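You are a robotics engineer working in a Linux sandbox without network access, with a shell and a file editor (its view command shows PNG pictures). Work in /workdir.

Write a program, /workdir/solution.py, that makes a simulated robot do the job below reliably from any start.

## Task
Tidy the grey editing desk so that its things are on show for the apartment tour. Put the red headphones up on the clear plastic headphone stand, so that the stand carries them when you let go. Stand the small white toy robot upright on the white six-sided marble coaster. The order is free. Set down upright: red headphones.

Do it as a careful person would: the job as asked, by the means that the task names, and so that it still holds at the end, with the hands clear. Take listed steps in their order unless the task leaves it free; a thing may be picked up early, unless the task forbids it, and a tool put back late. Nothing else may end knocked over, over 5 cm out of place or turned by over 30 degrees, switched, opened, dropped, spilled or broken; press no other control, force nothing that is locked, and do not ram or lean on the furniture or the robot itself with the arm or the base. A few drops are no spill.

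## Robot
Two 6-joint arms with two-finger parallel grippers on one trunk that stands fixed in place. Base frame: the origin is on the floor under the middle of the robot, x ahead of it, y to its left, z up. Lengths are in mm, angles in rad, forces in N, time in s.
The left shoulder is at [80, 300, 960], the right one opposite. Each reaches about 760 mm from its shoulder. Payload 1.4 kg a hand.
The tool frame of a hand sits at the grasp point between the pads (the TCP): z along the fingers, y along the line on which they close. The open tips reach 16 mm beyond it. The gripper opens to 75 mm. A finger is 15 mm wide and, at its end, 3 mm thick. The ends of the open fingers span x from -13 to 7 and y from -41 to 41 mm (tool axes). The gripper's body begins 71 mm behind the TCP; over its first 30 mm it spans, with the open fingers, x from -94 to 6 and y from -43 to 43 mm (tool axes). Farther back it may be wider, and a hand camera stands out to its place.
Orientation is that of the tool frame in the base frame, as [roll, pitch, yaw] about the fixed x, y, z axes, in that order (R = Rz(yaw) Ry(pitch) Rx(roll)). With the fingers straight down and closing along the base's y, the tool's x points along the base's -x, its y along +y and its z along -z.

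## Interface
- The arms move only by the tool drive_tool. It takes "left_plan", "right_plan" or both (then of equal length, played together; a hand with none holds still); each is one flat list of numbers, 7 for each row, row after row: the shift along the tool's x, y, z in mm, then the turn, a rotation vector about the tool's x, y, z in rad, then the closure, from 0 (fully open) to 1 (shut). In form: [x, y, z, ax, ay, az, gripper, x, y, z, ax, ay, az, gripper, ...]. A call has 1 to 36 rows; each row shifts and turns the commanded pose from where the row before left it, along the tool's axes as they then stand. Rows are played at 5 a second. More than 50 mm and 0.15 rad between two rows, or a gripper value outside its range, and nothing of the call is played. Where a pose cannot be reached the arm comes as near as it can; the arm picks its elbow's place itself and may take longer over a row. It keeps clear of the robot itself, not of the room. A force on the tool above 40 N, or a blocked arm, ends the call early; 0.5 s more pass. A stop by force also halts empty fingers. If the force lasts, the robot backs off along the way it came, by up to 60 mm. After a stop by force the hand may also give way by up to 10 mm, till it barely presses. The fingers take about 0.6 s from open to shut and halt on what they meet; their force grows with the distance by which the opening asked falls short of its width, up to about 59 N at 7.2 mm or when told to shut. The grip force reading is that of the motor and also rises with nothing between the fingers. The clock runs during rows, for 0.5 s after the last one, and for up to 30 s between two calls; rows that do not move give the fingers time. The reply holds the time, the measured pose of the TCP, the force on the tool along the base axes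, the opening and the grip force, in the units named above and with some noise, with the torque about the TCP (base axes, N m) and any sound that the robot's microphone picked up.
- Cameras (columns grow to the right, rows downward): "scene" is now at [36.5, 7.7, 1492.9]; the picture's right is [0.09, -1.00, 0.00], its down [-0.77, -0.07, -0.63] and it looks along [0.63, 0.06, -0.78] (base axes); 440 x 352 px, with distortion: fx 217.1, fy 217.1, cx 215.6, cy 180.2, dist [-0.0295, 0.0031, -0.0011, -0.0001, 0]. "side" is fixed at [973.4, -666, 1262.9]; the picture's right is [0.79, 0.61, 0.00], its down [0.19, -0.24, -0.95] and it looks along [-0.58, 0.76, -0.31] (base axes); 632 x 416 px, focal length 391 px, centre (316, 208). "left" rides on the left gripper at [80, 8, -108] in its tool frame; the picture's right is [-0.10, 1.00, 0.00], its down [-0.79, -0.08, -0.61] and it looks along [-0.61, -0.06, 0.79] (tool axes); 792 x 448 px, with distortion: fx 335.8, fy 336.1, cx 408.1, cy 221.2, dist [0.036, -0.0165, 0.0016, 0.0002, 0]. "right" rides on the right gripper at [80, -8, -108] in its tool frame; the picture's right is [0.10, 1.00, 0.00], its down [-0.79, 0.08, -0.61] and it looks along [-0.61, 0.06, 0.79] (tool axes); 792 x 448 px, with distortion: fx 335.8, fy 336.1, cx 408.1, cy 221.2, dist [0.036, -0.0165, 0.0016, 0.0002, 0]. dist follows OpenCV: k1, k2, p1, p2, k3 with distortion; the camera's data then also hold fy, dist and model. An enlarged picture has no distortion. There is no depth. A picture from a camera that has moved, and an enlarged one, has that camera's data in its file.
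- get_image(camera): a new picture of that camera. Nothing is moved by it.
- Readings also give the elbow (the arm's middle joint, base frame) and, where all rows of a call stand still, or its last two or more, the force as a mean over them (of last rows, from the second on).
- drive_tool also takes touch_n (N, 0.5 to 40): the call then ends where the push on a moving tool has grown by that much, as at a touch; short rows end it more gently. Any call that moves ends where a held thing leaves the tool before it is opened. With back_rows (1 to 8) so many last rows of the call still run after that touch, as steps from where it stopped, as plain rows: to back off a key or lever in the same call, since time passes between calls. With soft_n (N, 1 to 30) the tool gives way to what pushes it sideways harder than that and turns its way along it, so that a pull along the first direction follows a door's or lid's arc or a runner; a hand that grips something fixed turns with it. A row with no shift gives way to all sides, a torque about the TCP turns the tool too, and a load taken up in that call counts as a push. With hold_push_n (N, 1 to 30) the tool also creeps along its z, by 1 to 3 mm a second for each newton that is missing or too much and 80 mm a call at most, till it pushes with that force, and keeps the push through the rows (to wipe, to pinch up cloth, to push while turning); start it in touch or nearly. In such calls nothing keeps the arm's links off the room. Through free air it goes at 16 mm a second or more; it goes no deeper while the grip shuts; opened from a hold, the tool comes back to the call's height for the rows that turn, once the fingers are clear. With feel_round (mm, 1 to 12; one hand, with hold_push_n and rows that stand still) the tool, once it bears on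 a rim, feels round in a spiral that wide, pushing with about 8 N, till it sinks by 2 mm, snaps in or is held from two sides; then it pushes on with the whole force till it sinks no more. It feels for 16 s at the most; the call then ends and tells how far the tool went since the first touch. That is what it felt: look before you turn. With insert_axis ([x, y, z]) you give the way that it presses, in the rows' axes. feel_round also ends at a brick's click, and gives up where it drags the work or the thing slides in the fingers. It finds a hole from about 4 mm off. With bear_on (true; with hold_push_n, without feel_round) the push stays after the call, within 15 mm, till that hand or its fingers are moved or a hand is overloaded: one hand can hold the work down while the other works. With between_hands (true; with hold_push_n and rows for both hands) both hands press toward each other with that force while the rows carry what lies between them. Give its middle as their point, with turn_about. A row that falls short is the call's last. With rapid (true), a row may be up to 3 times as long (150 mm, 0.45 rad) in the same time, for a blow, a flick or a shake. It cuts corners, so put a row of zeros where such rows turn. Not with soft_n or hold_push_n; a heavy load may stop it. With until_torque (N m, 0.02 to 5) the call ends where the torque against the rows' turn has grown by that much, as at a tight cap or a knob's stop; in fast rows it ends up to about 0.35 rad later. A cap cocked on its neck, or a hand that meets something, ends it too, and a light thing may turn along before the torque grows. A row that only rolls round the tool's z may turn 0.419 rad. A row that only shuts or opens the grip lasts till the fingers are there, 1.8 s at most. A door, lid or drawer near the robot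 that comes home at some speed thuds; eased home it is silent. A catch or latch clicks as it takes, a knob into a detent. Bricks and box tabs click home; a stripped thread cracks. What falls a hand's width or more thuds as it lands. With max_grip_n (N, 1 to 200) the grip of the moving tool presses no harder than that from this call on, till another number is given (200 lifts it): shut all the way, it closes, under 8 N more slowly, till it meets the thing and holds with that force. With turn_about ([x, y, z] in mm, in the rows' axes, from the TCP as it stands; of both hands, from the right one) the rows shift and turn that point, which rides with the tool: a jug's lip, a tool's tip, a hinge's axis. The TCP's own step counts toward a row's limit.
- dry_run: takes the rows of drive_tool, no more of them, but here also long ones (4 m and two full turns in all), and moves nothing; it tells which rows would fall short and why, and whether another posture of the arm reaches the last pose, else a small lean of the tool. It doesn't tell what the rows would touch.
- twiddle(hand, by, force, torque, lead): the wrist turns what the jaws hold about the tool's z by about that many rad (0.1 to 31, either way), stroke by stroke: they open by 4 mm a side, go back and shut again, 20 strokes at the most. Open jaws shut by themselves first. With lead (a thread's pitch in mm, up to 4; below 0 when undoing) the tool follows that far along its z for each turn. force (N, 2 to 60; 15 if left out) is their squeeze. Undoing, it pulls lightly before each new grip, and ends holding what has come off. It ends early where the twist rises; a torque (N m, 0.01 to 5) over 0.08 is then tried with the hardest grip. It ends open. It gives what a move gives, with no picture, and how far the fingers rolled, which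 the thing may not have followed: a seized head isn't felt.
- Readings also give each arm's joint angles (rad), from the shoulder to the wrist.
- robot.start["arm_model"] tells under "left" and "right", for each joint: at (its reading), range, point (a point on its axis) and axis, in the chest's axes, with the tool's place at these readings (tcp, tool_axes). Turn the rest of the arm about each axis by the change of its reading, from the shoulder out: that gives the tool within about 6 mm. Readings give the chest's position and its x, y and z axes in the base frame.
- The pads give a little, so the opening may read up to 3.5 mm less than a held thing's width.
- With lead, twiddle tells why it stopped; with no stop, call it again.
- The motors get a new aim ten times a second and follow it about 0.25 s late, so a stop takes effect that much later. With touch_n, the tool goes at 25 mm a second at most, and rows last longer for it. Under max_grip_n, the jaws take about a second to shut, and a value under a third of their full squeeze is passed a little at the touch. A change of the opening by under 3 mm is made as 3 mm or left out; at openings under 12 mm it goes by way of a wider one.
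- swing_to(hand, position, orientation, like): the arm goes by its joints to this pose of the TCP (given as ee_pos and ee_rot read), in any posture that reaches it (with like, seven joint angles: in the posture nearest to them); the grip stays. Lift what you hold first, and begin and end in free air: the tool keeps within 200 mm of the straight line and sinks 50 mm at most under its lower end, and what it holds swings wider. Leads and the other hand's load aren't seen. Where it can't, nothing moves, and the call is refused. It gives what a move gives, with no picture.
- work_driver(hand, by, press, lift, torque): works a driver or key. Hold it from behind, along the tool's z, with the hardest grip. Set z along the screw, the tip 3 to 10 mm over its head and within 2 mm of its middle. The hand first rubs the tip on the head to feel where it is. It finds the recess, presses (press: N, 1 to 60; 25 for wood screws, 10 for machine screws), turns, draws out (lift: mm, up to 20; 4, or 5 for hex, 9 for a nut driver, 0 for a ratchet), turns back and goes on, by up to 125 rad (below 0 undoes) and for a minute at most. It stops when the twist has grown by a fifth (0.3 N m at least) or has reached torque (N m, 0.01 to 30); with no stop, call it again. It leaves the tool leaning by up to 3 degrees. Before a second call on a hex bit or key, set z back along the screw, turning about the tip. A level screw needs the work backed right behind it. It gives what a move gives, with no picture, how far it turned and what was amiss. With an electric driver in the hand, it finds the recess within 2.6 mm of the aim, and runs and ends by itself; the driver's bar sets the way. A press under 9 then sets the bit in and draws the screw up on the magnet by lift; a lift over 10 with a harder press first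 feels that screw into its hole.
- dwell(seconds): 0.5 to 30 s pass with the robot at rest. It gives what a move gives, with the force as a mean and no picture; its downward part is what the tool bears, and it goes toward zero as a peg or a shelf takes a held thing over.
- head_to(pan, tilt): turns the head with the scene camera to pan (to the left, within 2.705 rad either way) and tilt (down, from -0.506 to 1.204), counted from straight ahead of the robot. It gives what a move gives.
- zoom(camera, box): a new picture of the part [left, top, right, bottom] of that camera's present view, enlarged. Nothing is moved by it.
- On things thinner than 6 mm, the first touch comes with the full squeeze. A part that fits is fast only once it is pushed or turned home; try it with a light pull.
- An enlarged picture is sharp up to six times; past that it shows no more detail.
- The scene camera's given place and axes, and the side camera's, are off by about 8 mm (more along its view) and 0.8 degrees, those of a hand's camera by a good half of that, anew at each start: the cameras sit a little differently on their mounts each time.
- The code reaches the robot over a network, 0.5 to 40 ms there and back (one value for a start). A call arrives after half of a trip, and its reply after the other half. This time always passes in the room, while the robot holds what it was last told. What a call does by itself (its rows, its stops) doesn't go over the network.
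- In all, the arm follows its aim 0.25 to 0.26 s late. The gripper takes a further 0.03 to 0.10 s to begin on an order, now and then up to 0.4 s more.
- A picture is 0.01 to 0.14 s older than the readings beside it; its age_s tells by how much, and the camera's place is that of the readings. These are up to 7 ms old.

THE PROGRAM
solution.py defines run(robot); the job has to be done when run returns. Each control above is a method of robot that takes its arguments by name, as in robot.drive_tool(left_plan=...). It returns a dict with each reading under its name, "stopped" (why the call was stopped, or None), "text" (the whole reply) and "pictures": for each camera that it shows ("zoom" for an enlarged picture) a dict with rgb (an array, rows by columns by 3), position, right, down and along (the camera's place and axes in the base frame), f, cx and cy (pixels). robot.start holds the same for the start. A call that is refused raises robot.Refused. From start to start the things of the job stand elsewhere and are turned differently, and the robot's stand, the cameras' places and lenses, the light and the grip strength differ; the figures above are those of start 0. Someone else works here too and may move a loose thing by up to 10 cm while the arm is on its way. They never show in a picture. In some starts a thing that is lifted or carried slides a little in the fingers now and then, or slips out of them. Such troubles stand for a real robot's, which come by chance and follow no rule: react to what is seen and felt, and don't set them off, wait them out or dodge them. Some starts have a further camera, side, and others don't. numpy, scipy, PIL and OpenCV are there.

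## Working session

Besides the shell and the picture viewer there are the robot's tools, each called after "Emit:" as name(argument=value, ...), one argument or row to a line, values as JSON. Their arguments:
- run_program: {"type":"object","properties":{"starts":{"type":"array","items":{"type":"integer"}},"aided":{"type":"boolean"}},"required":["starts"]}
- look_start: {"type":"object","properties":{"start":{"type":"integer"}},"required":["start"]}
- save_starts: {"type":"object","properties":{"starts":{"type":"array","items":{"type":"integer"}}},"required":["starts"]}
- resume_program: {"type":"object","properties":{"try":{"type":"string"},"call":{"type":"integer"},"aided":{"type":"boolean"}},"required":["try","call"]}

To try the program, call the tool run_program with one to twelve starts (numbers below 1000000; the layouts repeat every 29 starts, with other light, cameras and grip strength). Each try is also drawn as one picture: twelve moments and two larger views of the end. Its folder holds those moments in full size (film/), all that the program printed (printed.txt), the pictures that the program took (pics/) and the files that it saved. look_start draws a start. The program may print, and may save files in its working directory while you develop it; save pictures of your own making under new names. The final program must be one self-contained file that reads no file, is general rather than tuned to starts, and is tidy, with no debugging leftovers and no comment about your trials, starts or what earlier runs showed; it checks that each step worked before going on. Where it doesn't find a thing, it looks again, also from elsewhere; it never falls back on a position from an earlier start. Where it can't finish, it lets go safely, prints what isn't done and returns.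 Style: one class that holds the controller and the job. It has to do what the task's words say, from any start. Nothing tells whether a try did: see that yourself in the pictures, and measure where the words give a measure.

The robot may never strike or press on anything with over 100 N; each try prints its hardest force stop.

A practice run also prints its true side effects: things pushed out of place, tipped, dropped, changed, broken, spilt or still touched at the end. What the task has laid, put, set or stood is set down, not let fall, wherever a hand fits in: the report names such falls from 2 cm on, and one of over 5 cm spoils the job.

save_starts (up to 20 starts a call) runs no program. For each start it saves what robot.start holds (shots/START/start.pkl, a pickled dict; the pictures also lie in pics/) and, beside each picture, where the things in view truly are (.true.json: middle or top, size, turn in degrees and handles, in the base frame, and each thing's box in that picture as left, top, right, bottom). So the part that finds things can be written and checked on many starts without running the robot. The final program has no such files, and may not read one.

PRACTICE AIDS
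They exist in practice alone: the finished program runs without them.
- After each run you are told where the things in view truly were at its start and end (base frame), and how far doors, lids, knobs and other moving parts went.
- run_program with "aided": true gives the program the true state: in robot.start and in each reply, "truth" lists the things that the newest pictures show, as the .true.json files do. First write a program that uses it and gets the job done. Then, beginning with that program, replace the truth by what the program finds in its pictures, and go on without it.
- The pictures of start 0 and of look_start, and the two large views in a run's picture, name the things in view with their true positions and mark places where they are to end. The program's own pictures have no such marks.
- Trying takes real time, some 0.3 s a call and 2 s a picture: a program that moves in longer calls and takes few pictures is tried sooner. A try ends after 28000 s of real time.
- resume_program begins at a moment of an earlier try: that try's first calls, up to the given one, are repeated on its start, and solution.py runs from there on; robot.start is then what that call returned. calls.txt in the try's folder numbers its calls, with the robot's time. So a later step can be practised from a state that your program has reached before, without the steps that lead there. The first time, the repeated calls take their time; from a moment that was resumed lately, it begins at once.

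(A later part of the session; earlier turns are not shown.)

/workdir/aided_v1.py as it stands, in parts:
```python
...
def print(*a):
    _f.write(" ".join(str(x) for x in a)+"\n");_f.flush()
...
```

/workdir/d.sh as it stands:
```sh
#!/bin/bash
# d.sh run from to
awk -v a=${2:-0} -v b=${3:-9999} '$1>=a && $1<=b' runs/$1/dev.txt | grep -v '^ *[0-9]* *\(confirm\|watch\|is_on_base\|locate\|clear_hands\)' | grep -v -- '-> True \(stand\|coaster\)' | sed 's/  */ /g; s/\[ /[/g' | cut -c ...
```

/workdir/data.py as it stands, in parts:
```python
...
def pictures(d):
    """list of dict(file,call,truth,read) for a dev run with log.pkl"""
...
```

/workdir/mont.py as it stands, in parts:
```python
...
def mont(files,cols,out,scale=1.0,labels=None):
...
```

View /workdir/runs/017_start27/film.png

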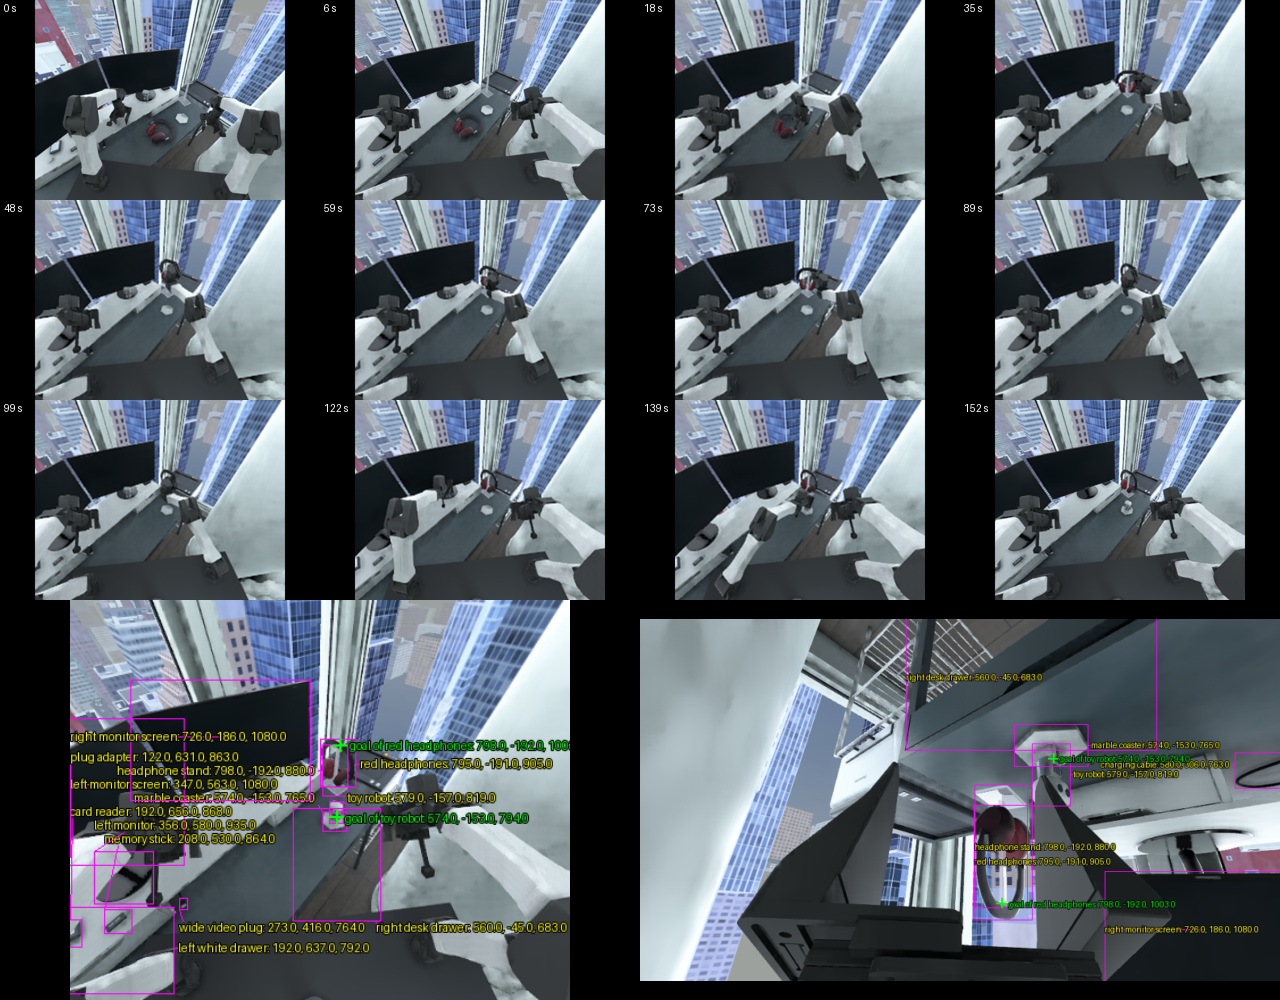

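```bash
cd /workdir && ./d.sh 017_start211 60 251 170 | grep -v 'search fingers\|search coaster\|0.00 None\|search headphones\|True headphones' | cut -c1-170
```

```text
 60 search toy 24 0.76 [662.1 141.6 915.1] yaw -92 tilt 1.8 TRUE [674. 172. 917.] yaw -93 tilt 0 0.2s
 60 -> True toy [662. 141.6 915.2] yaw -92 tilt 1.8 TRUE [674. 172. 917.] yaw -93 tilt 0
 60 -> False off [57.7 248.7 95.1]
 60 plan toy
 60 -> left g0 stop None
 60 pick toy left 53
 60 travel left
 61 drive left 11 t=60 [527.5 150.2 975.4] F [-2.0, 2.1, -0.2] gap 74.9 
 62 sight left toy 54 20
 63 search toy 50 0.77 [659.1 129.3 929.8] yaw -94 tilt 2.7 TRUE [674. 172. 917.] yaw -93 tilt 0 0.6s
 63 -> [662. 141.6 917. ] yaw -94 tilt 0.0 bias [-13.1 -27.2 -7.4] lean [-1.2 0.7 2.3] mount 0.72
 64 drive left 6 t=63 [594.7 144. 978.8] F [-5.8, 0.6, 0.0] gap 74.9 
 64 sight left toy 15 15
 65 search toy 30 0.77 [661.7 145.9 916.7] yaw -93 tilt 0.4 TRUE [674. 172. 917.] yaw -93 tilt 0 0.6s
 65 -> [662. 141.6 917. ] yaw -93 tilt 0.0 bias [-13.2 -31.4 -7.6] lean [-1.2 0.3 2.2] mount 0.72
 66 drive left 4 t=65 [623.7 142.3 962.5] F [-5.4, -0.2, -0.5] gap 74.9 
 66 sight left toy 12 10
 67 search toy 30 0.79 [662. 142.6 916.6] yaw -93 tilt 0.3 TRUE [674. 172. 917.] yaw -93 tilt 0 0.4s
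 67 -> [662. 141.6 917. ] yaw -93 tilt 0.0 bias [-13. -32.4 -7. ] lean [-1.1 0.6 2.2] mount 0.72
 68 drive left 4 t=67 [660. 142.3 947.2] F [-6.5, 1.3, -1.1] gap 74.9 
 69 drive left 4 t=70 [660.3 142.7 947. ] F [-4.4, -0.1, -0.3] gap 52.5 
 69 draw_clear
 70 drive left 4 t=71 [649.6 144.7 950. ] F [0.0, 0.2, -3.8] gap 52.5 load [649.8 143.9 919.9] yaw -93 tilt 3.0 TRUE [662. 175. 919.] yaw -93 tilt 3 
 71 drive left 4 t=74 [653. 142.4 984.1] F [1.1, 0.0, 0.0] gap 0.0 load [655.1 141.2 954.1] yaw -93 tilt 0.8 TRUE [600. 168. 880.] yaw -85 tilt 88 !!! ['stopped in row 4 
 71 XX draw_clear the toy slipped out of the fingers
 71 survey toy
 72 drive left 7 t=74 [653.6 142.6 985.1] F [1.9, -0.7, -1.5] gap 0.0 !!! ['stopped in row 1 (left hand): the held thing left the tool; the commanded pose is now the meas
 72 XX clear_hands the left arm was stopped: stopped in row 1 (left hand): the held thing left the tool; the commanded pose is now the measured one
 72 XX survey the left arm was stopped: stopped in row 1 (left hand): the held thing left the tool; the commanded pose is now the measured one
 72 survey toy
 73 drive left 7 t=76 [602.2 146.8 1021.9] F [5.3, -1.4, 1.5] gap 0.0 
 73 travel left
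 74 drive left 14 t=80 [321.3 294.7 975. ] F [4.8, -1.1, 2.1] gap 74.9 
 78 search toy 72 0.43 [651.9 132.7 916.3] yaw -166 tilt 2.5 TRUE [600. 168. 880.] yaw -85 tilt 88 0.7s
 78 search toy 756 0.69 [588.3 138. 879. ] yaw -85 tilt 88.3 TRUE [600. 168. 880.] yaw -85 tilt 88 7.1s
 79 search toy 24 0.25 [610.3 147.1 908.4] yaw 159 tilt 2.3 TRUE [600. 168. 880.] yaw -85 tilt 88 0.2s
 79 search toy 252 0.80 [588.4 138.2 878.7] yaw -85 tilt 89.2 TRUE [600. 168. 880.] yaw -85 tilt 88 0.6s
 79 -> True toy [588.4 138.2 878.7] yaw -85 tilt 89.3 TRUE [600. 168. 880.] yaw -85 tilt 88
 79 -> False off [-16.1 245.3 58.8]
 79 plan toy
 79 -> left g23 stop [362.6 57.9 808. ] yaw 119 tilt 0.0
 79 pick toy left 53
 79 travel left
 80 drive left 10 t=97 [469.5 129.7 983.4] F [-6.2, 4.1, -2.8] gap 74.9 
 81 sight left toy 54 54
 82 search toy 50 0.71 [588.1 130. 875. ] yaw -85 tilt 89.5 TRUE [600. 168. 880.] yaw -85 tilt 88 0.5s
 82 -> [588.4 138.2 879. ] yaw -85 tilt 89.5 bias [-12.7 -24.2 -3. ] lean [-1.1 0.6 2.2] mount 0.72
 83 drive left 7 t=100 [522.6 129. 944. ] F [-6.4, 1.5, -2.2] gap 74.9 
 83 sight left toy 15 15
 84 search toy 30 0.73 [589.1 142.5 879.6] yaw -85 tilt 89.3 TRUE [600. 168. 880.] yaw -85 tilt 88 0.4s
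 84 -> [588.4 138.2 879. ] yaw -85 tilt 89.3 bias [-13.5 -28.5 -3.6] lean [-1.1 0.6 2.2] mount 0.72
 85 drive left 4 t=102 [541.6 133. 917.1] F [-5.8, 1.0, -1.4] gap 74.9 
 85 sight left toy 12 10
 86 search toy 30 0.67 [588.7 139.2 878.1] yaw -85 tilt 89.1 TRUE [600. 168. 880.] yaw -85 tilt 88 0.4s
 86 -> [588.4 138.2 879. ] yaw -85 tilt 89.1 bias [-13.8 -29.5 -2.8] lean [-1.1 0.6 2.2] mount 0.75
 87 drive left 4 t=104 [559.6 136.2 882.8] F [-6.7, 1.4, 1.3] gap 74.9 
 88 drive left 4 t=106 [562.4 135.7 884. ] F [-3.2, 0.4, 0.6] gap 52.8 
 88 put_aside
 88 draw_clear
 89 drive left 4 t=107 [551.5 138.7 893. ] F [0.0, -0.1, -2.9] gap 52.8 load [577.2 141.3 886.8] yaw -85 tilt 86.6 TRUE [589. 171. 887.] yaw -84 tilt 86 
 90 drive left 3 t=108 [557.8 135. 914.6] F [-1.9, 0.8, -2.9] gap 52.8 load [583.8 137.5 909.5] yaw -85 tilt 89.0 TRUE [595. 169. 909.] yaw -84 tilt 88 
 90 carry
 92 search toy 17 0.67 [586. 137.2 905.6] yaw -84 tilt 83.3 TRUE [595. 169. 909.] yaw -84 tilt 88 0.2s
 92 come_down
 93 drive left 13 t=112 [451.3 23.9 840.2] F [0.5, -0.7, 2.2] gap 52.8 load [479.8 25.9 832.2] yaw -84 tilt 85.2 TRUE [491. 62. 837.] yaw -85 tilt 91 
 94 drive left 8 t=114 [427.1 39.6 843.9] F [-3.5, 2.9, -0.2] gap 52.8 load [453.2 33.4 831.3] yaw -111 tilt 75.6 TRUE [467. 69. 840.] yaw -112 tilt 80 
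 96 search toy 17 0.51 [450.6 32.2 835.5] yaw -113 tilt 79.4 TRUE [467. 69. 840.] yaw -112 tilt 80 0.2s
 96 search toy 84 0.43 [448.8 30.9 832.3] yaw -118 tilt 73.0 TRUE [467. 69. 840.] yaw -112 tilt 80 0.4s
 97 drive left 8 t=117 [411.2 49.3 857.7] F [-5.5, 6.9, -1.5] gap 52.8 load [429.1 37.3 843. ] yaw -146 tilt 63.1 TRUE [447. 72. 850.] yaw -147 tilt 63 
 99 search toy 17 0.59 [429.7 37.3 842.8] yaw -146 tilt 63.6 TRUE [447. 72. 850.] yaw -147 tilt 63 0.3s
100 drive left 7 t=119 [396.6 53.6 865.7] F [0.7, -1.0, 0.3] gap 52.8 load [408.3 41.8 844.9] yaw 177 tilt 45.1 TRUE [427. 75. 854.] yaw 176 tilt 44 
102 search toy 17 0.41 [421. 54.5 825.9] yaw 177 tilt 31.5 TRUE [427. 75. 854.] yaw 176 tilt 44 0.2s
102 search toy 84 0.40 [418.1 60.1 819.8] yaw 178 tilt 17.3 TRUE [427. 75. 854.] yaw 176 tilt 44 0.4s
103 drive left 8 t=123 [370.2 43.8 887. ] F [3.2, -4.3, -1.2] gap 52.8 load [386.2 44.9 843.2] yaw 144 tilt 14.9 TRUE [391. 67. 870.] yaw 144 tilt 25 
105 search toy 17 0.47 [392.5 48. 839.2] yaw 144 tilt 20.7 TRUE [391. 67. 870.] yaw 144 tilt 25 0.3s
105 search toy 84 0.43 [387.3 48.6 853.8] yaw 144 tilt 22.7 TRUE [391. 67. 870.] yaw 144 tilt 25 0.4s
106 drive left 5 t=125 [359.2 51.3 895.4] F [0.4, -1.8, -2.2] gap 52.8 load [372. 52.7 844.1] yaw 131 tilt 9.2 TRUE [372. 75. 878.] yaw 131 tilt 28 
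108 search toy 17 0.49 [367.3 49.8 849.1] yaw 130 tilt 7.5 TRUE [372. 75. 878.] yaw 131 tilt 28 0.2s
108 search toy 84 0.44 [367.9 47.1 850.6] yaw 130 tilt 12.8 TRUE [372. 75. 878.] yaw 131 tilt 28 0.4s
109 drive left 3 t=128 [355.4 56. 894.2] F [2.0, -0.5, -0.3] gap 52.8 load [363. 58.7 847.9] yaw 120 tilt 0.7 TRUE [368. 86. 876.] yaw 121 tilt 24 
111 search toy 17 0.62 [349. 53.3 867.7] yaw 120 tilt 23.4 TRUE [368. 86. 876.] yaw 121 tilt 24 0.2s
112 drive left 6 t=130 [360.5 55.5 878.5] F [-0.6, 2.4, 1.1] gap 52.8 load [363.9 57.6 851.5] yaw 120 tilt 0.9 TRUE [382. 87. 861.] yaw 120 tilt 1 
114 search toy 17 0.66 [364.6 56.8 851.7] yaw 119 tilt 2.8 TRUE [382. 87. 861.] yaw 120 tilt 1 0.2s
114 -> [362.6 57.9 848. ] yaw 119 tilt 0.0 > [362.6 57.9 808. ] yaw 119 tilt 0.0
114 set_down
115 drive left 3 t=131 [358.9 56.2 851.8] F [0.1, 0.6, 0.3] gap 52.8 load [362.5 58.8 825. ] yaw 119 tilt 0.4 TRUE [380. 89. 835.] yaw 121 tilt 3 
117 search toy 17 0.53 [375.6 65.5 823.4] yaw 118 tilt 22.6 TRUE [380. 89. 835.] yaw 121 tilt 3 0.2s
117 search toy 84 0.49 [375.9 63.8 823.5] yaw 117 tilt 21.9 TRUE [380. 89. 835.] yaw 121 tilt 3 0.4s
118 drive left 12 t=135 [354.4 53.5 856.1] F [-0.6, 0.7, -2.7] gap 52.8 load [360.6 57.7 822.7] yaw 119 tilt 1.3 TRUE [366. 82. 838.] yaw 121 tilt 23 
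120 search toy 17 0.52 [353. 53.6 824.7] yaw 120 tilt 14.7 TRUE [366. 82. 838.] yaw 121 tilt 23 0.2s
120 search toy 84 0.50 [357.7 60.7 824.3] yaw 120 tilt 8.2 TRUE [366. 82. 838.] yaw 121 tilt 23 0.4s
121 drive left 8 t=138 [359.2 54. 861.3] F [-0.4, 3.6, -0.2] gap 52.8 load [364.6 57.1 830.5] yaw 120 tilt 1.3 TRUE [378. 86. 844.] yaw 122 tilt 9 
123 search toy 17 0.53 [372.3 61.7 830.7] yaw 120 tilt 14.8 TRUE [378. 86. 844.] yaw 122 tilt 9 0.2s
123 search toy 84 0.53 [372.9 60.5 830.8] yaw 119 tilt 15.0 TRUE [378. 86. 844.] yaw 122 tilt 9 0.4s
124 drive left 8 t=141 [355.4 53.8 854.4] F [0.1, -0.3, -2.9] gap 52.8 load [361.6 58. 821.1] yaw 119 tilt 1.1 TRUE [367. 83. 836.] yaw 121 tilt 23 
125 drive left 1 t=142 [356.5 54.8 858.5] F [0.7, -2.9, -3.9] gap 52.8 load [362.4 58.6 825.1] yaw 120 tilt 0.2 TRUE [368. 84. 840.] yaw 121 tilt 24 
127 search toy 17 0.43 [363.5 58.8 815.6] yaw 119 tilt 0.5 TRUE [368. 84. 840.] yaw 121 tilt 24 0.2s
127 search toy 84 0.44 [355.7 67.1 825.7] yaw 122 tilt 20.3 TRUE [368. 84. 840.] yaw 121 tilt 24 0.4s
127 lower 807.9999999999999
128 drive left 1 t=143 [357.8 52.9 858.2] F [0.8, -1.6, -1.0] gap 52.8 load [365.2 56.5 815.3] yaw 119 tilt 0.2 TRUE [370. 82. 840.] yaw 121 tilt 24 
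129 drive left 1 t=144 [359.4 51.5 857.3] F [-0.7, -0.1, 1.9] gap 52.8 load [367. 54.6 814.4] yaw 119 tilt 1.0 TRUE [371. 80. 839.] yaw 121 tilt 23 
129 let_go
130 drive left 4 t=145 [359.1 51.9 857.2] F [-1.9, -0.3, 1.0] gap 74.9 
131 drive left 8 t=147 [323.4 31.9 928.7] F [0.2, 0.1, -2.6] gap 74.9 
131 survey toy
131 travel left
132 drive left 31 t=154 [316.4 299.2 977.4] F [4.2, -0.2, 3.0] gap 74.9 
136 search toy 24 0.02 [347.4 72.3 808. ] yaw 144 tilt 0.5 TRUE [332. 169. 779.] yaw -18 tilt 86 0.2s
136 search toy 252 0.10 [352.1 74.5 778.9] yaw 63 tilt 85.7 TRUE [332. 169. 779.] yaw -18 tilt 86 0.7s
136 -> False toy [367. 54.6 814.4] yaw 119 tilt 1.0 TRUE [332. 169. 779.] yaw -18 tilt 86
137 search toy 72 0.45 [646.3 143.4 916.4] yaw 10 tilt 2.2 TRUE [332. 169. 779.] yaw -18 tilt 86 0.7s
137 search toy 756 0.70 [318.9 138.8 778.7] yaw -18 tilt 86.2 TRUE [332. 169. 779.] yaw -18 tilt 86 6.8s
138 search toy 24 0.31 [306.4 142.9 807.6] yaw -114 tilt 3.1 TRUE [332. 169. 779.] yaw -18 tilt 86 0.2s
138 search toy 252 0.65 [318.5 138.3 780.1] yaw -18 tilt 86.4 TRUE [332. 169. 779.] yaw -18 tilt 86 0.7s
138 -> True toy [318.6 138.4 780. ] yaw -18 tilt 86.4 TRUE [332. 169. 779.] yaw -18 tilt 86
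138 -> False off [-285.7 245.5 -40. ]
138 plan toy
138 -> left g15 stop [313.2 107.5 779. ] yaw 119 tilt 86.0
138 pick toy left 53
138 travel left
139 drive left 22 t=174 [333.7 184. 916.3] F [-2.7, 2.4, -0.3] gap 74.9 
140 sight left toy 54 54
141 search toy 50 0.78 [316.8 128.2 775.3] yaw -18 tilt 90.0 TRUE [332. 169. 779.] yaw -18 tilt 86 0.6s
141 -> [318.6 138.4 779. ] yaw -18 tilt 90.0 bias [-12. -19.3 0.9] lean [-1.1 0.6 2.2] mount 0.75
142 drive left 7 t=177 [328.9 163.6 857.4] F [-1.2, 0.8, 1.8] gap 74.9 
142 sight left toy 15 15
143 search toy 30 0.78 [317. 138.8 777.6] yaw -18 tilt 90.5 TRUE [332. 169. 779.] yaw -18 tilt 86 0.4s
143 -> [318.6 138.4 779. ] yaw -18 tilt 90.5 bias [-10.5 -19.7 2.3] lean [-1.1 0.6 2.2] mount 0.75
144 drive left 4 t=179 [326.1 163.2 820.6] F [-0.7, -1.4, 1.2] gap 74.9 
144 sight left toy 12 10
145 search toy 30 0.77 [317.9 141.7 779.1] yaw -17 tilt 90.5 TRUE [332. 169. 779.] yaw -18 tilt 86 0.4s
145 -> [318.6 138.4 779. ] yaw -17 tilt 90.5 bias [-9.9 -23. 2.2] lean [-1.1 0.6 2.2] mount 0.75
146 drive left 4 t=181 [326.6 163.4 783. ] F [-1.2, -1.0, 1.9] gap 74.9 
147 drive left 4 t=183 [324.8 164.7 781.3] F [-3.3, 0.9, 1.0] gap 52.1 
147 put_aside
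147 draw_clear
148 drive left 4 t=185 [321.8 166.6 805.1] F [4.3, -1.2, -2.8] gap 52.1 load [315.5 140.3 802.6] yaw -17 tilt 90.3 TRUE [328. 171. 802.] yaw -18 tilt 86 
148 carry
150 search toy 17 0.70 [313.9 142. 802. ] yaw -17 tilt 90.7 TRUE [328. 171. 802.] yaw -18 tilt 86 0.3s
150 come_down
151 drive left 8 t=188 [318.4 150.9 830. ] F [-3.7, 1.5, -0.2] gap 52.1 load [325. 125.9 826.3] yaw 15 tilt 89.4 TRUE [340. 156. 827.] yaw 15 tilt 85 
153 search toy 17 0.72 [324.7 125.5 826.7] yaw 15 tilt 89.4 TRUE [340. 156. 827.] yaw 15 tilt 85 0.2s
154 drive left 8 t=190 [305.5 141.8 823.3] F [3.3, -3.0, -2.0] gap 52.1 load [324.7 124.1 819.1] yaw 49 tilt 87.4 TRUE [338. 153. 819.] yaw 49 tilt 84 
156 search toy 17 0.68 [325. 124.1 819.4] yaw 49 tilt 87.5 TRUE [338. 153. 819.] yaw 49 tilt 84 0.2s
157 drive left 8 t=193 [297.2 128.3 818.9] F [5.1, -1.8, -2.0] gap 52.1 load [323.3 125.3 814.9] yaw 85 tilt 87.3 TRUE [335. 155. 813.] yaw 85 tilt 85 
159 search toy 17 0.68 [323.1 124.9 814.9] yaw 84 tilt 87.2 TRUE [335. 155. 813.] yaw 85 tilt 85 0.2s
160 drive left 8 t=195 [292.1 95.2 825. ] F [6.5, -2.4, -2.1] gap 52.1 load [314.9 107.6 820.3] yaw 120 tilt 85.9 TRUE [326. 138. 818.] yaw 121 tilt 86 
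162 search toy 17 0.70 [314.7 107.5 820.2] yaw 120 tilt 85.9 TRUE [326. 138. 818.] yaw 121 tilt 86 0.2s
162 -> [313.2 107.5 819. ] yaw 119 tilt 86.0 > [313.2 107.5 779. ] yaw 119 tilt 86.0
162 set_down
163 drive left 3 t=197 [290.3 94.6 807.1] F [-3.4, 3.2, 1.6] gap 52.1 load [312.9 106.8 802.6] yaw 120 tilt 86.6 TRUE [325. 138. 801.] yaw 120 tilt 87 
164 drive left 1 t=198 [287.7 96.2 799.6] F [-1.3, 1.7, 0.7] gap 52.1 load [310.3 108.4 794.8] yaw 119 tilt 85.8 TRUE [322. 139. 793.] yaw 120 tilt 87 
166 search toy 17 0.69 [311.1 108.7 794. ] yaw 120 tilt 85.4 TRUE [322. 139. 793.] yaw 120 tilt 87 0.2s
166 lower 778.9999999999999
167 drive left 1 t=199 [290.2 95.1 794.5] F [-0.5, 0.3, 0.5] gap 52.1 load [313.6 107.6 789. ] yaw 120 tilt 85.5 TRUE [324. 138. 788.] yaw 120 tilt 87 
168 drive left 1 t=200 [291.4 95. 789.6] F [0.7, -0.4, 1.0] gap 52.1 load [314.8 107.5 784.1] yaw 120 tilt 85.6 TRUE [325. 137. 784.] yaw 120 tilt 87 
169 drive left 1 t=200 [291.5 94. 786.1] F [1.0, 0.9, 5.8] gap 52.1 load [314.9 106.4 780.6] yaw 119 tilt 85.6 TRUE [326. 137. 780.] yaw 120 tilt 87 
170 drive left 1 t=201 [291.9 94.3 785.6] F [-0.7, -0.5, 7.2] gap 52.1 load [315.3 106.7 780.1] yaw 119 tilt 85.6 TRUE [326. 137. 780.] yaw 120 tilt 87 
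170 let_go
171 drive left 4 t=202 [292.1 94.4 781.5] F [-0.5, 1.1, 5.1] gap 74.9 
172 drive left 9 t=205 [293.3 96.8 865.7] F [2.1, -1.7, -2.4] gap 74.9 
172 survey toy
172 travel left
173 drive left 11 t=208 [319.4 305.2 983.1] F [2.9, -0.5, 1.8] gap 74.9 
177 search toy 24 0.30 [311.7 108.6 806.5] yaw 120 tilt 2.2 TRUE [325. 137. 779.] yaw 120 tilt 86 0.2s
177 search toy 252 0.76 [312.6 107.7 780. ] yaw 120 tilt 87.5 TRUE [325. 137. 779.] yaw 120 tilt 86 0.7s
177 -> True toy [312.6 107.7 780. ] yaw 120 tilt 87.5 TRUE [325. 137. 779.] yaw 120 tilt 86
177 -> False off [-292. 214.8 -39.9]
177 plan toy
177 -> left g0 stop None
177 pick toy left 53
177 travel left
178 drive left 30 t=216 [265.9 85.7 916.8] F [-0.4, 3.6, -1.6] gap 74.9 
179 sight left toy 54 20
180 search toy 50 0.74 [306.3 101.5 774.8] yaw 119 tilt 85.9 TRUE [325. 137. 779.] yaw 120 tilt 86 0.6s
180 -> [312.6 107.7 779. ] yaw 119 tilt 85.9 bias [-3.6 -16.8 6.4] lean [-1.1 0.6 2.2] mount 0.75
181 drive left 7 t=219 [268. 83.2 857.8] F [0.4, 0.4, 2.7] gap 74.9 !!! ["left hand out of reach, approached as far as the arm can: row 7 (row 7: the arm would meet the r
182 drive left 1 t=219 [268. 83.1 857.9] F [-0.3, 0.4, 2.5] gap 74.9 !!! ["left hand out of reach, approached as far as the arm can: row 1 (row 1: the arm would meet the 
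183 drive left 1 t=220 [268. 83.1 857.8] F [-0.7, -0.4, 1.5] gap 74.9 !!! ["left hand out of reach, approached as far as the arm can: row 1 (row 1: the arm would meet the
184 drive left 1 t=221 [267.9 83.2 857.8] F [-0.4, 0.3, 0.7] gap 74.9 !!! ["left hand out of reach, approached as far as the arm can: row 1 (row 1: the arm would meet the
184 sight left toy 15 15
185 search toy 30 0.74 [313. 109.4 778.2] yaw 119 tilt 85.7 TRUE [325. 137. 779.] yaw 120 tilt 86 0.4s
185 -> [312.6 107.7 779. ] yaw 119 tilt 85.7 bias [-4. -18.5 7.2] lean [-1.1 0.6 2.2] mount 0.75
186 drive left 4 t=222 [267.5 81.5 858.5] F [0.5, 0.2, 1.4] gap 74.9 !!! ["left hand out of reach, approached as far as the arm can: row 1 (row 1: the arm would meet the 
186 XX pick the left arm was stopped: out of reach
186 survey toy
186 travel left
187 drive left 30 t=229 [335. 296.2 1028.6] F [-0.2, -1.2, -2.2] gap 74.9 
187 XX travel the left arm did not arrive
187 XX clear_hands the left arm did not arrive
187 XX survey the left arm did not arrive
187 survey toy
187 travel left
188 drive left 2 t=230 [327.5 310.1 991.3] F [1.7, -1.9, 2.2] gap 74.9 
192 search toy 24 0.29 [286.7 101.3 807.2] yaw 32 tilt 2.1 TRUE [325. 137. 779.] yaw 120 tilt 86 0.2s
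192 search toy 252 0.77 [312.4 107.8 780. ] yaw 120 tilt 87.6 TRUE [325. 137. 779.] yaw 120 tilt 86 0.7s
192 -> True toy [312.5 107.8 780. ] yaw 120 tilt 87.6 TRUE [325. 137. 779.] yaw 120 tilt 86
192 -> False off [-292. 214.9 -40. ]
192 survey headphones
196 search toy 24 0.29 [287.1 100.9 806.7] yaw 31 tilt 1.5 TRUE [325. 137. 779.] yaw 120 tilt 86 0.2s
196 search toy 252 0.77 [312.4 107.8 780. ] yaw 120 tilt 87.6 TRUE [325. 137. 779.] yaw 120 tilt 86 0.7s
196 -> True toy [312.5 107.8 780. ] yaw 120 tilt 87.6 TRUE [325. 137. 779.] yaw 120 tilt 86
196 -> True off [-5.8 1.5 3. ]
196 survey toy
200 search toy 24 0.30 [311.6 108.5 806.7] yaw 119 tilt 2.2 TRUE [325. 137. 779.] yaw 120 tilt 86 0.2s
200 search toy 252 0.77 [312.5 107.8 780. ] yaw 120 tilt 87.6 TRUE [325. 137. 779.] yaw 120 tilt 86 0.6s
200 -> True toy [312.5 107.8 779.9] yaw 120 tilt 87.6 TRUE [325. 137. 779.] yaw 120 tilt 86
200 -> False off [-291.8 214.9 -40.1]
200 plan toy
200 -> left g6 stop None
200 pick toy left 53
200 travel left
201 drive left 30 t=240 [259. 80.3 917.8] F [-2.0, 3.4, 0.8] gap 74.9 
202 sight left toy 54 20
203 search toy 50 0.76 [310.6 107.5 778.2] yaw 119 tilt 85.1 TRUE [325. 137. 779.] yaw 120 tilt 86 0.5s
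203 -> [312.5 107.8 779. ] yaw 119 tilt 85.1 bias [-2.1 -18.1 8. ] lean [-1.1 0.6 2.2] mount 0.75
204 drive left 7 t=243 [262.2 77.6 867.1] F [-1.0, -1.1, 2.0] gap 74.9 !!! ["left hand out of reach, approached as far as the arm can: row 6 (row 6: the arm would meet th
204 XX pick the left arm was stopped: out of reach
204 survey toy
204 travel left
205 drive left 30 t=250 [326. 311.1 998.1] F [0.7, -1.4, -1.0] gap 74.9 
209 search toy 24 0.29 [287. 100.7 807.2] yaw 31 tilt 1.2 TRUE [325. 137. 779.] yaw 120 tilt 86 0.2s
209 search toy 252 0.77 [312.4 107.8 780.1] yaw 120 tilt 87.6 TRUE [325. 137. 779.] yaw 120 tilt 86 0.6s
209 -> True toy [312.4 107.8 780. ] yaw 120 tilt 87.6 TRUE [325. 137. 779.] yaw 120 tilt 86
209 -> False off [-291.9 214.9 -40. ]
209 plan toy
209 -> left g4 stop None
209 pick toy left 53
209 travel left
210 drive left 30 t=258 [290. 96.5 931.5] F [-2.9, 3.6, -1.1] gap 74.9 
211 sight left toy 54 20
212 search toy 50 0.74 [316.5 104. 783.1] yaw 119 tilt 85.3 TRUE [325. 137. 779.] yaw 120 tilt 86 0.6s
212 -> [312.4 107.8 779. ] yaw 119 tilt 85.3 bias [-6.1 -14.3 3.8] lean [-1.1 0.6 2.2] mount 0.75
213 drive left 7 t=260 [278.4 91.9 856.3] F [0.5, 0.7, 0.5] gap 74.9 
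213 sight left toy 15 15
214 search toy 30 0.71 [312.3 110.6 778.6] yaw 119 tilt 84.7 TRUE [325. 137. 779.] yaw 120 tilt 86 0.4s
214 -> [312.4 107.8 779. ] yaw 119 tilt 84.7 bias [-6. -17.1 4.2] lean [-1.1 0.6 2.2] mount 0.75
215 drive left 4 t=262 [279.4 93.8 822.7] F [-0.7, 0.4, 1.3] gap 74.9 
215 sight left toy 12 10
216 search toy 30 0.68 [312.8 111.1 779.1] yaw 120 tilt 83.9 TRUE [325. 137. 779.] yaw 120 tilt 86 0.4s
216 -> [312.4 107.8 779. ] yaw 120 tilt 83.9 bias [-6.4 -20.4 4.1] lean [-1.1 0.6 2.2] mount 0.75
217 drive left 4 t=264 [287.9 93.5 786.9] F [-0.9, 2.3, 2.5] gap 74.9 
218 drive left 4 t=267 [287.3 93.7 785.5] F [-1.9, 2.1, 1.6] gap 52.5 
218 draw_clear
219 drive left 4 t=268 [282.1 99.7 808.2] F [0.2, 2.0, -2.9] gap 52.5 load [307.2 113.9 801.6] yaw 120 tilt 83.6 TRUE [322. 143. 802.] yaw 121 tilt 86 
220 drive left 2 t=269 [286.7 94.2 815.2] F [1.7, -2.4, -2.7] gap 52.5 load [311.8 108.3 808.7] yaw 120 tilt 83.9 TRUE [326. 138. 808.] yaw 121 tilt 86 
220 carry
222 search toy 17 0.59 [313.4 109.2 809.1] yaw 121 tilt 83.7 TRUE [326. 137. 808.] yaw 121 tilt 86 0.3s
222 -> 2.3
222 come_down
223 drive left 8 t=272 [370.9 30.1 843.9] F [-0.6, -0.3, 0.4] gap 52.5 load [390.1 50.1 829.5] yaw 149 tilt 66.8 TRUE [398. 78. 824.] yaw 149 tilt 69 
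225 search toy 17 0.61 [389.9 50.6 829.1] yaw 149 tilt 67.1 TRUE [398. 78. 824.] yaw 149 tilt 69 0.3s
225 -> 0.9
226 drive left 8 t=274 [456.8 -24. 865.3] F [-2.3, 1.2, -1.2] gap 52.1 load [466.8 -6. 841.3] yaw -173 tilt 44.9 TRUE [474. 22. 832.] yaw -174 tilt 47 
228 search toy 17 0.56 [466.4 -4.2 840.8] yaw -175 tilt 45.6 TRUE [474. 22. 832.] yaw -174 tilt 46 0.3s
228 -> 4.1
229 drive left 7 t=277 [531.4 -65.9 878.5] F [-4.2, 2.9, 0.7] gap 52.1 load [534.7 -55. 847.7] yaw -144 tilt 24.0 TRUE [541. -31. 835.] yaw -143 tilt 24 
231 search toy 17 0.61 [535.6 -54.4 848. ] yaw -142 tilt 23.9 TRUE [541. -31. 835.] yaw -143 tilt 24 0.3s
231 -> False coaster [605.1 -107.7 765.7] yaw 32 tilt 1.7 TRUE [619. -76. 765.] yaw 152 tilt 0
231 -> 4.9
232 drive left 7 t=279 [606.1 -100.7 890.1] F [-4.5, 3.5, 1.7] gap 52.1 load [607.7 -101. 857.2] yaw -118 tilt 1.4 TRUE [615. -77. 842.] yaw -118 tilt 2 
234 search toy 17 0.60 [607.5 -100.9 856.8] yaw -118 tilt 1.4 TRUE [615. -77. 842.] yaw -118 tilt 2 0.3s
234 -> 1.4
234 -> [604.4 -107.1 860. ] yaw -120 tilt 0.0 > [604.4 -107.1 820. ] yaw -120 tilt 0.0
234 set_down
235 drive left 3 t=281 [604.9 -107.3 874.5] F [-4.3, 3.7, 1.3] gap 52.1 load [606.1 -108.2 841.2] yaw -119 tilt 0.2 TRUE [614. -84. 826.] yaw -119 tilt 1 
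237 search toy 17 0.62 [605.8 -108.4 841.4] yaw -119 tilt 0.5 TRUE [614. -84. 826.] yaw -119 tilt 1 0.3s
237 -> 1.3
237 lower 819.977518458476
238 drive left 1 t=282 [605.3 -107.7 869.3] F [-1.3, 0.9, 1.6] gap 52.1 load [606.4 -108.9 836.2] yaw -119 tilt 0.7 TRUE [614. -85. 821.] yaw -119 tilt 1 
239 drive left 1 t=283 [605.9 -108.6 867.5] F [-4.2, 2.8, 1.9] gap 52.1 load [607.2 -110. 834.4] yaw -119 tilt 1.2 TRUE [615. -85. 819.] yaw -119 tilt 1 
240 drive left 1 t=284 [606.4 -109.7 867.6] F [-2.4, 2.7, 2.6] gap 52.1 load [608.1 -111.4 834.5] yaw -119 tilt 2.0 TRUE [617. -87. 820.] yaw -119 tilt 2 
241 drive left 1 t=284 [608.6 -111.4 867.8] F [-0.2, 0.5, 1.4] gap 52.1 load [610.8 -113.4 834.8] yaw -119 tilt 3.1 TRUE [620. -89. 820.] yaw -119 tilt 3 
242 drive left 1 t=285 [610. -112.7 867.5] F [-4.8, 3.2, 3.6] gap 52.1 load [612.6 -115. 834.5] yaw -119 tilt 3.9 TRUE [622. -91. 820.] yaw -119 tilt 4 
244 search toy 17 0.61 [612.9 -115. 834.3] yaw -119 tilt 3.7 TRUE [622. -91. 820.] yaw -119 tilt 4 0.3s
244 -> 0.8
244 -> True off [8.9 -7. 15.2]
244 let_go
245 drive left 4 t=287 [608.7 -112.1 859.1] F [-2.2, 2.4, 1.7] gap 74.9 
246 drive left 8 t=289 [551.8 -70.1 897.1] F [5.7, -4.6, -3.8] gap 74.9 
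246 survey toy
246 travel left
247 drive left 20 t=294 [323. 309.2 992.5] F [0.8, -2.2, -2.6] gap 74.9 
251 search toy 24 0.75 [611.8 -122.6 817.4] yaw -119 tilt 1.3 TRUE [624. -92. 819.] yaw -119 tilt 0 0.2s
251 -> True toy [611.9 -122.6 817.3] yaw -119 tilt 1.4 TRUE [624. -92. 819.] yaw -119 tilt 0
251 -> True off [7.8 -15.5 -2.7]
251 -> True off [-6.1 1.7 3.2]
251 -> True off [7.8 -15.5 -2.7]
251 give_up
```

View /workdir/runs/017_start211/film.png

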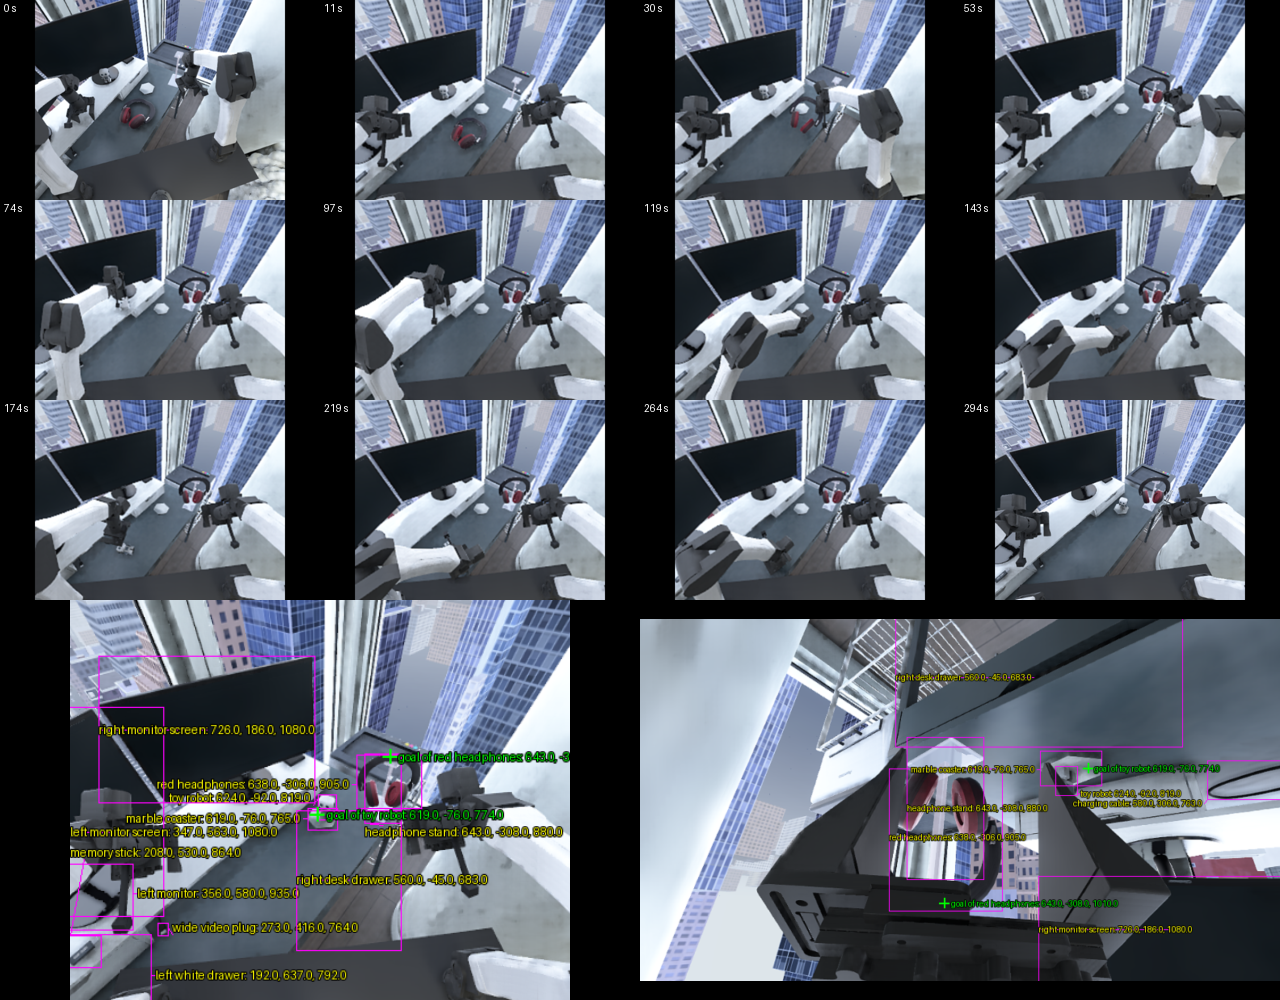

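```bash
cd /workdir && grep -h '!!!' runs/017_start211/dev.txt | sed 's/.*!!!//' | cut -c1-330 | uniq; ls runs/017_start211/pics | sed -n '55,90p' | grep png | tr '\n' ' '; cat t13.py; cat mont.py
```

```text
 ['stopped in row 4 (left hand): the held thing left the tool; the commanded pose is now the measured one']
 ['stopped in row 1 (left hand): the held thing left the tool; the commanded pose is now the measured one']
 ["left hand out of reach, approached as far as the arm can: row 7 (row 7: the arm would meet the robot's body; short by 6.0 mm and 0.0 rad)"]
 ["left hand out of reach, approached as far as the arm can: row 1 (row 1: the arm would meet the robot's body; short by 9.0 mm and 0.017 rad)"]
 ["left hand out of reach, approached as far as the arm can: row 1 (row 1: the arm would meet the robot's body; short by 8.0 mm and 0.0 rad)"]
 ["left hand out of reach, approached as far as the arm can: row 6 (row 6: the arm would meet the robot's body; short by 9.0 mm and 0.0 rad)"]
062_zoom.png 063_zoom.png 064_zoom.png 065_zoom.png 066_zoom.png 067_zoom.png 068_zoom.png 069_zoom.png 072_zoom.png 073_left.png 075_left.png 077_left.png 088_zoom.png 089_zoom.png 090_zoom.png 091_zoom.png 092_zoom.png 096_zoom.png from mock import *
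P={p['call']:p for p in pictures('runs/015_start201')}
ims=[]
for c in (464,506,514,517):
    p=P[c];m=M(27);m.reading=p['read'];m.bias=np.array([-5.8,2.1,-10.7]);m.lean['right']=pose(axes=turn((-1.9,-.2,.2),1))
    m.call=lambda *a,**k:{'pictures':{'right':load(p['file'])}}
    v=m.hand_view('right');v['bgr']=V(p['file'])['bgr']
    m.things['headphones']=pose((446.8,48.4,795),turn(Z,-110)@turn(X,101))
    k=m.things['headphones']
    try:m.sight('right','headphones',54 if c==514 else 15,15)
    except RuntimeError as e:print(e)
    H=m.things['headphones'];print(c,v['open'].mean(),H[:3,3],m.bias,m.mounts['right'][1]);ims.append(draw(v,[(SHAPES['headphones'],k)],1,False,660))
mont(ims,2,'v/a.png')
import sys,cv2,numpy as np
def mont(files,cols,out,scale=1.0,labels=None):
    ims=[cv2.imread(f) if isinstance(f,str) else f for f in files]
    ims=[cv2.resize(i,None,fx=scale,fy=scale,interpolation=cv2.INTER_CUBIC if scale>1 else cv2.INTER_AREA) for i in ims]
    h=max(i.shape[0] for i in ims);w=max(i.shape[1] for i in ims)
    rows=(len(ims)+cols-1)//cols
    M=np.zeros((rows*h,cols*w,3),np.uint8)
    for k,i in enumerate(ims):
        r,c=divmod(k,cols);M[r*h:r*h+i.shape[0],c*w:c*w+i.shape[1]]=i
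        if labels: cv2.putText(M,str(labels[k]),(c*w+4,r*h+16),cv2.FONT_HERSHEY_SIMPLEX,0.55,(0,255,255),2)
    cv2.imwrite(out,M)
if __name__=='__main__':
    mont(sys.argv[4:],int(sys.argv[2]),sys.argv[1],float(sys.argv[3]),[f.split('/')[-1][:-4] for f in sys.argv[4:]])
```

```bash
cd /workdir && cat data.py; ls runs/017_start211/pics | grep left.png | tr '\n' ' '; python - <<'E'
from dev import *
P=[p for p in pictures('runs/017_start211') if p['file'].endswith('left.png') and 88<p['call']<128]
print([(p['call'],p['file'][-14:]) for p in P])
mont([p['file'] for p in P[:6]],2,'v/a.png',0.8,[p['call'] for p in P[:6]])
E
```

```text
import pickle,glob,os,json,numpy as np
from util import load
from scipy.spatial.transform import Rotation as Rot
NAMES={'red headphones':'phones','headphone stand':'stand','marble coaster':'coaster','toy robot':'toy'}
def pictures(d):
    """list of dict(file,call,truth,read) for a dev run with log.pkl"""
    L=pickle.load(open(d+'/log.pkl','rb'));fs=sorted(f for f in glob.glob(d+'/pics/*.png') if not os.path.basename(f).startswith('000'))
    out=[];truth={};read=None;k=0
    for i,(n,kw,r,p) in enumerate(L,1):
        for t in r.get('truth',[]):
            if t['name'] in NAMES: truth[NAMES[t['name']]]=t
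        if 'left_ee_pos' in r: read=r
        for cam in p:
            out.append(dict(file=fs[k],call=i,cam=kw.get('camera'),kind=n,truth=dict(truth),read=read));k+=1
    assert k==len(fs),(k,len(fs))
    return out
if __name__=='__main__':
    import sys
    for k,p in enumerate(pictures(sys.argv[1])):
        print(k,p['file'][-13:],p['call'],p['cam'],[(n[:2],[int(x) for x in t['centre']],int(t['yaw']),t['tilt']) for n,t in p['truth'].items() if n in('phones','toy')])
000_left.png 073_left.png 075_left.png 077_left.png 097_left.png 099_left.png 101_left.png 108_left.png 113_left.png 116_left.png 120_left.png 123_left.png 126_left.png 130_left.png 133_left.png 136_left.png 140_left.png 143_left.png 147_left.png 165_left.png 167_left.png 169_left.png 175_left.png 178_left.png 181_left.png 184_left.png 188_left.png 192_left.png 207_left.png 213_left.png 232_left.png 242_left.png 244_left.png 246_left.png 253_left.png 256_left.png 259_left.png 262_left.png 266_left.png 269_left.png 276_left.png [(92, 's/108_left.png'), (96, 's/113_left.png'), (99, 's/116_left.png'), (102, 's/120_left.png'), (105, 's/123_left.png'), (108, 's/126_left.png'), (111, 's/130_left.png'), (114, 's/133_left.png'), (117, 's/136_left.png'), (120, 's/140_left.png'), (123, 's/143_left.png'), (127, 's/147_left.png')]
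```

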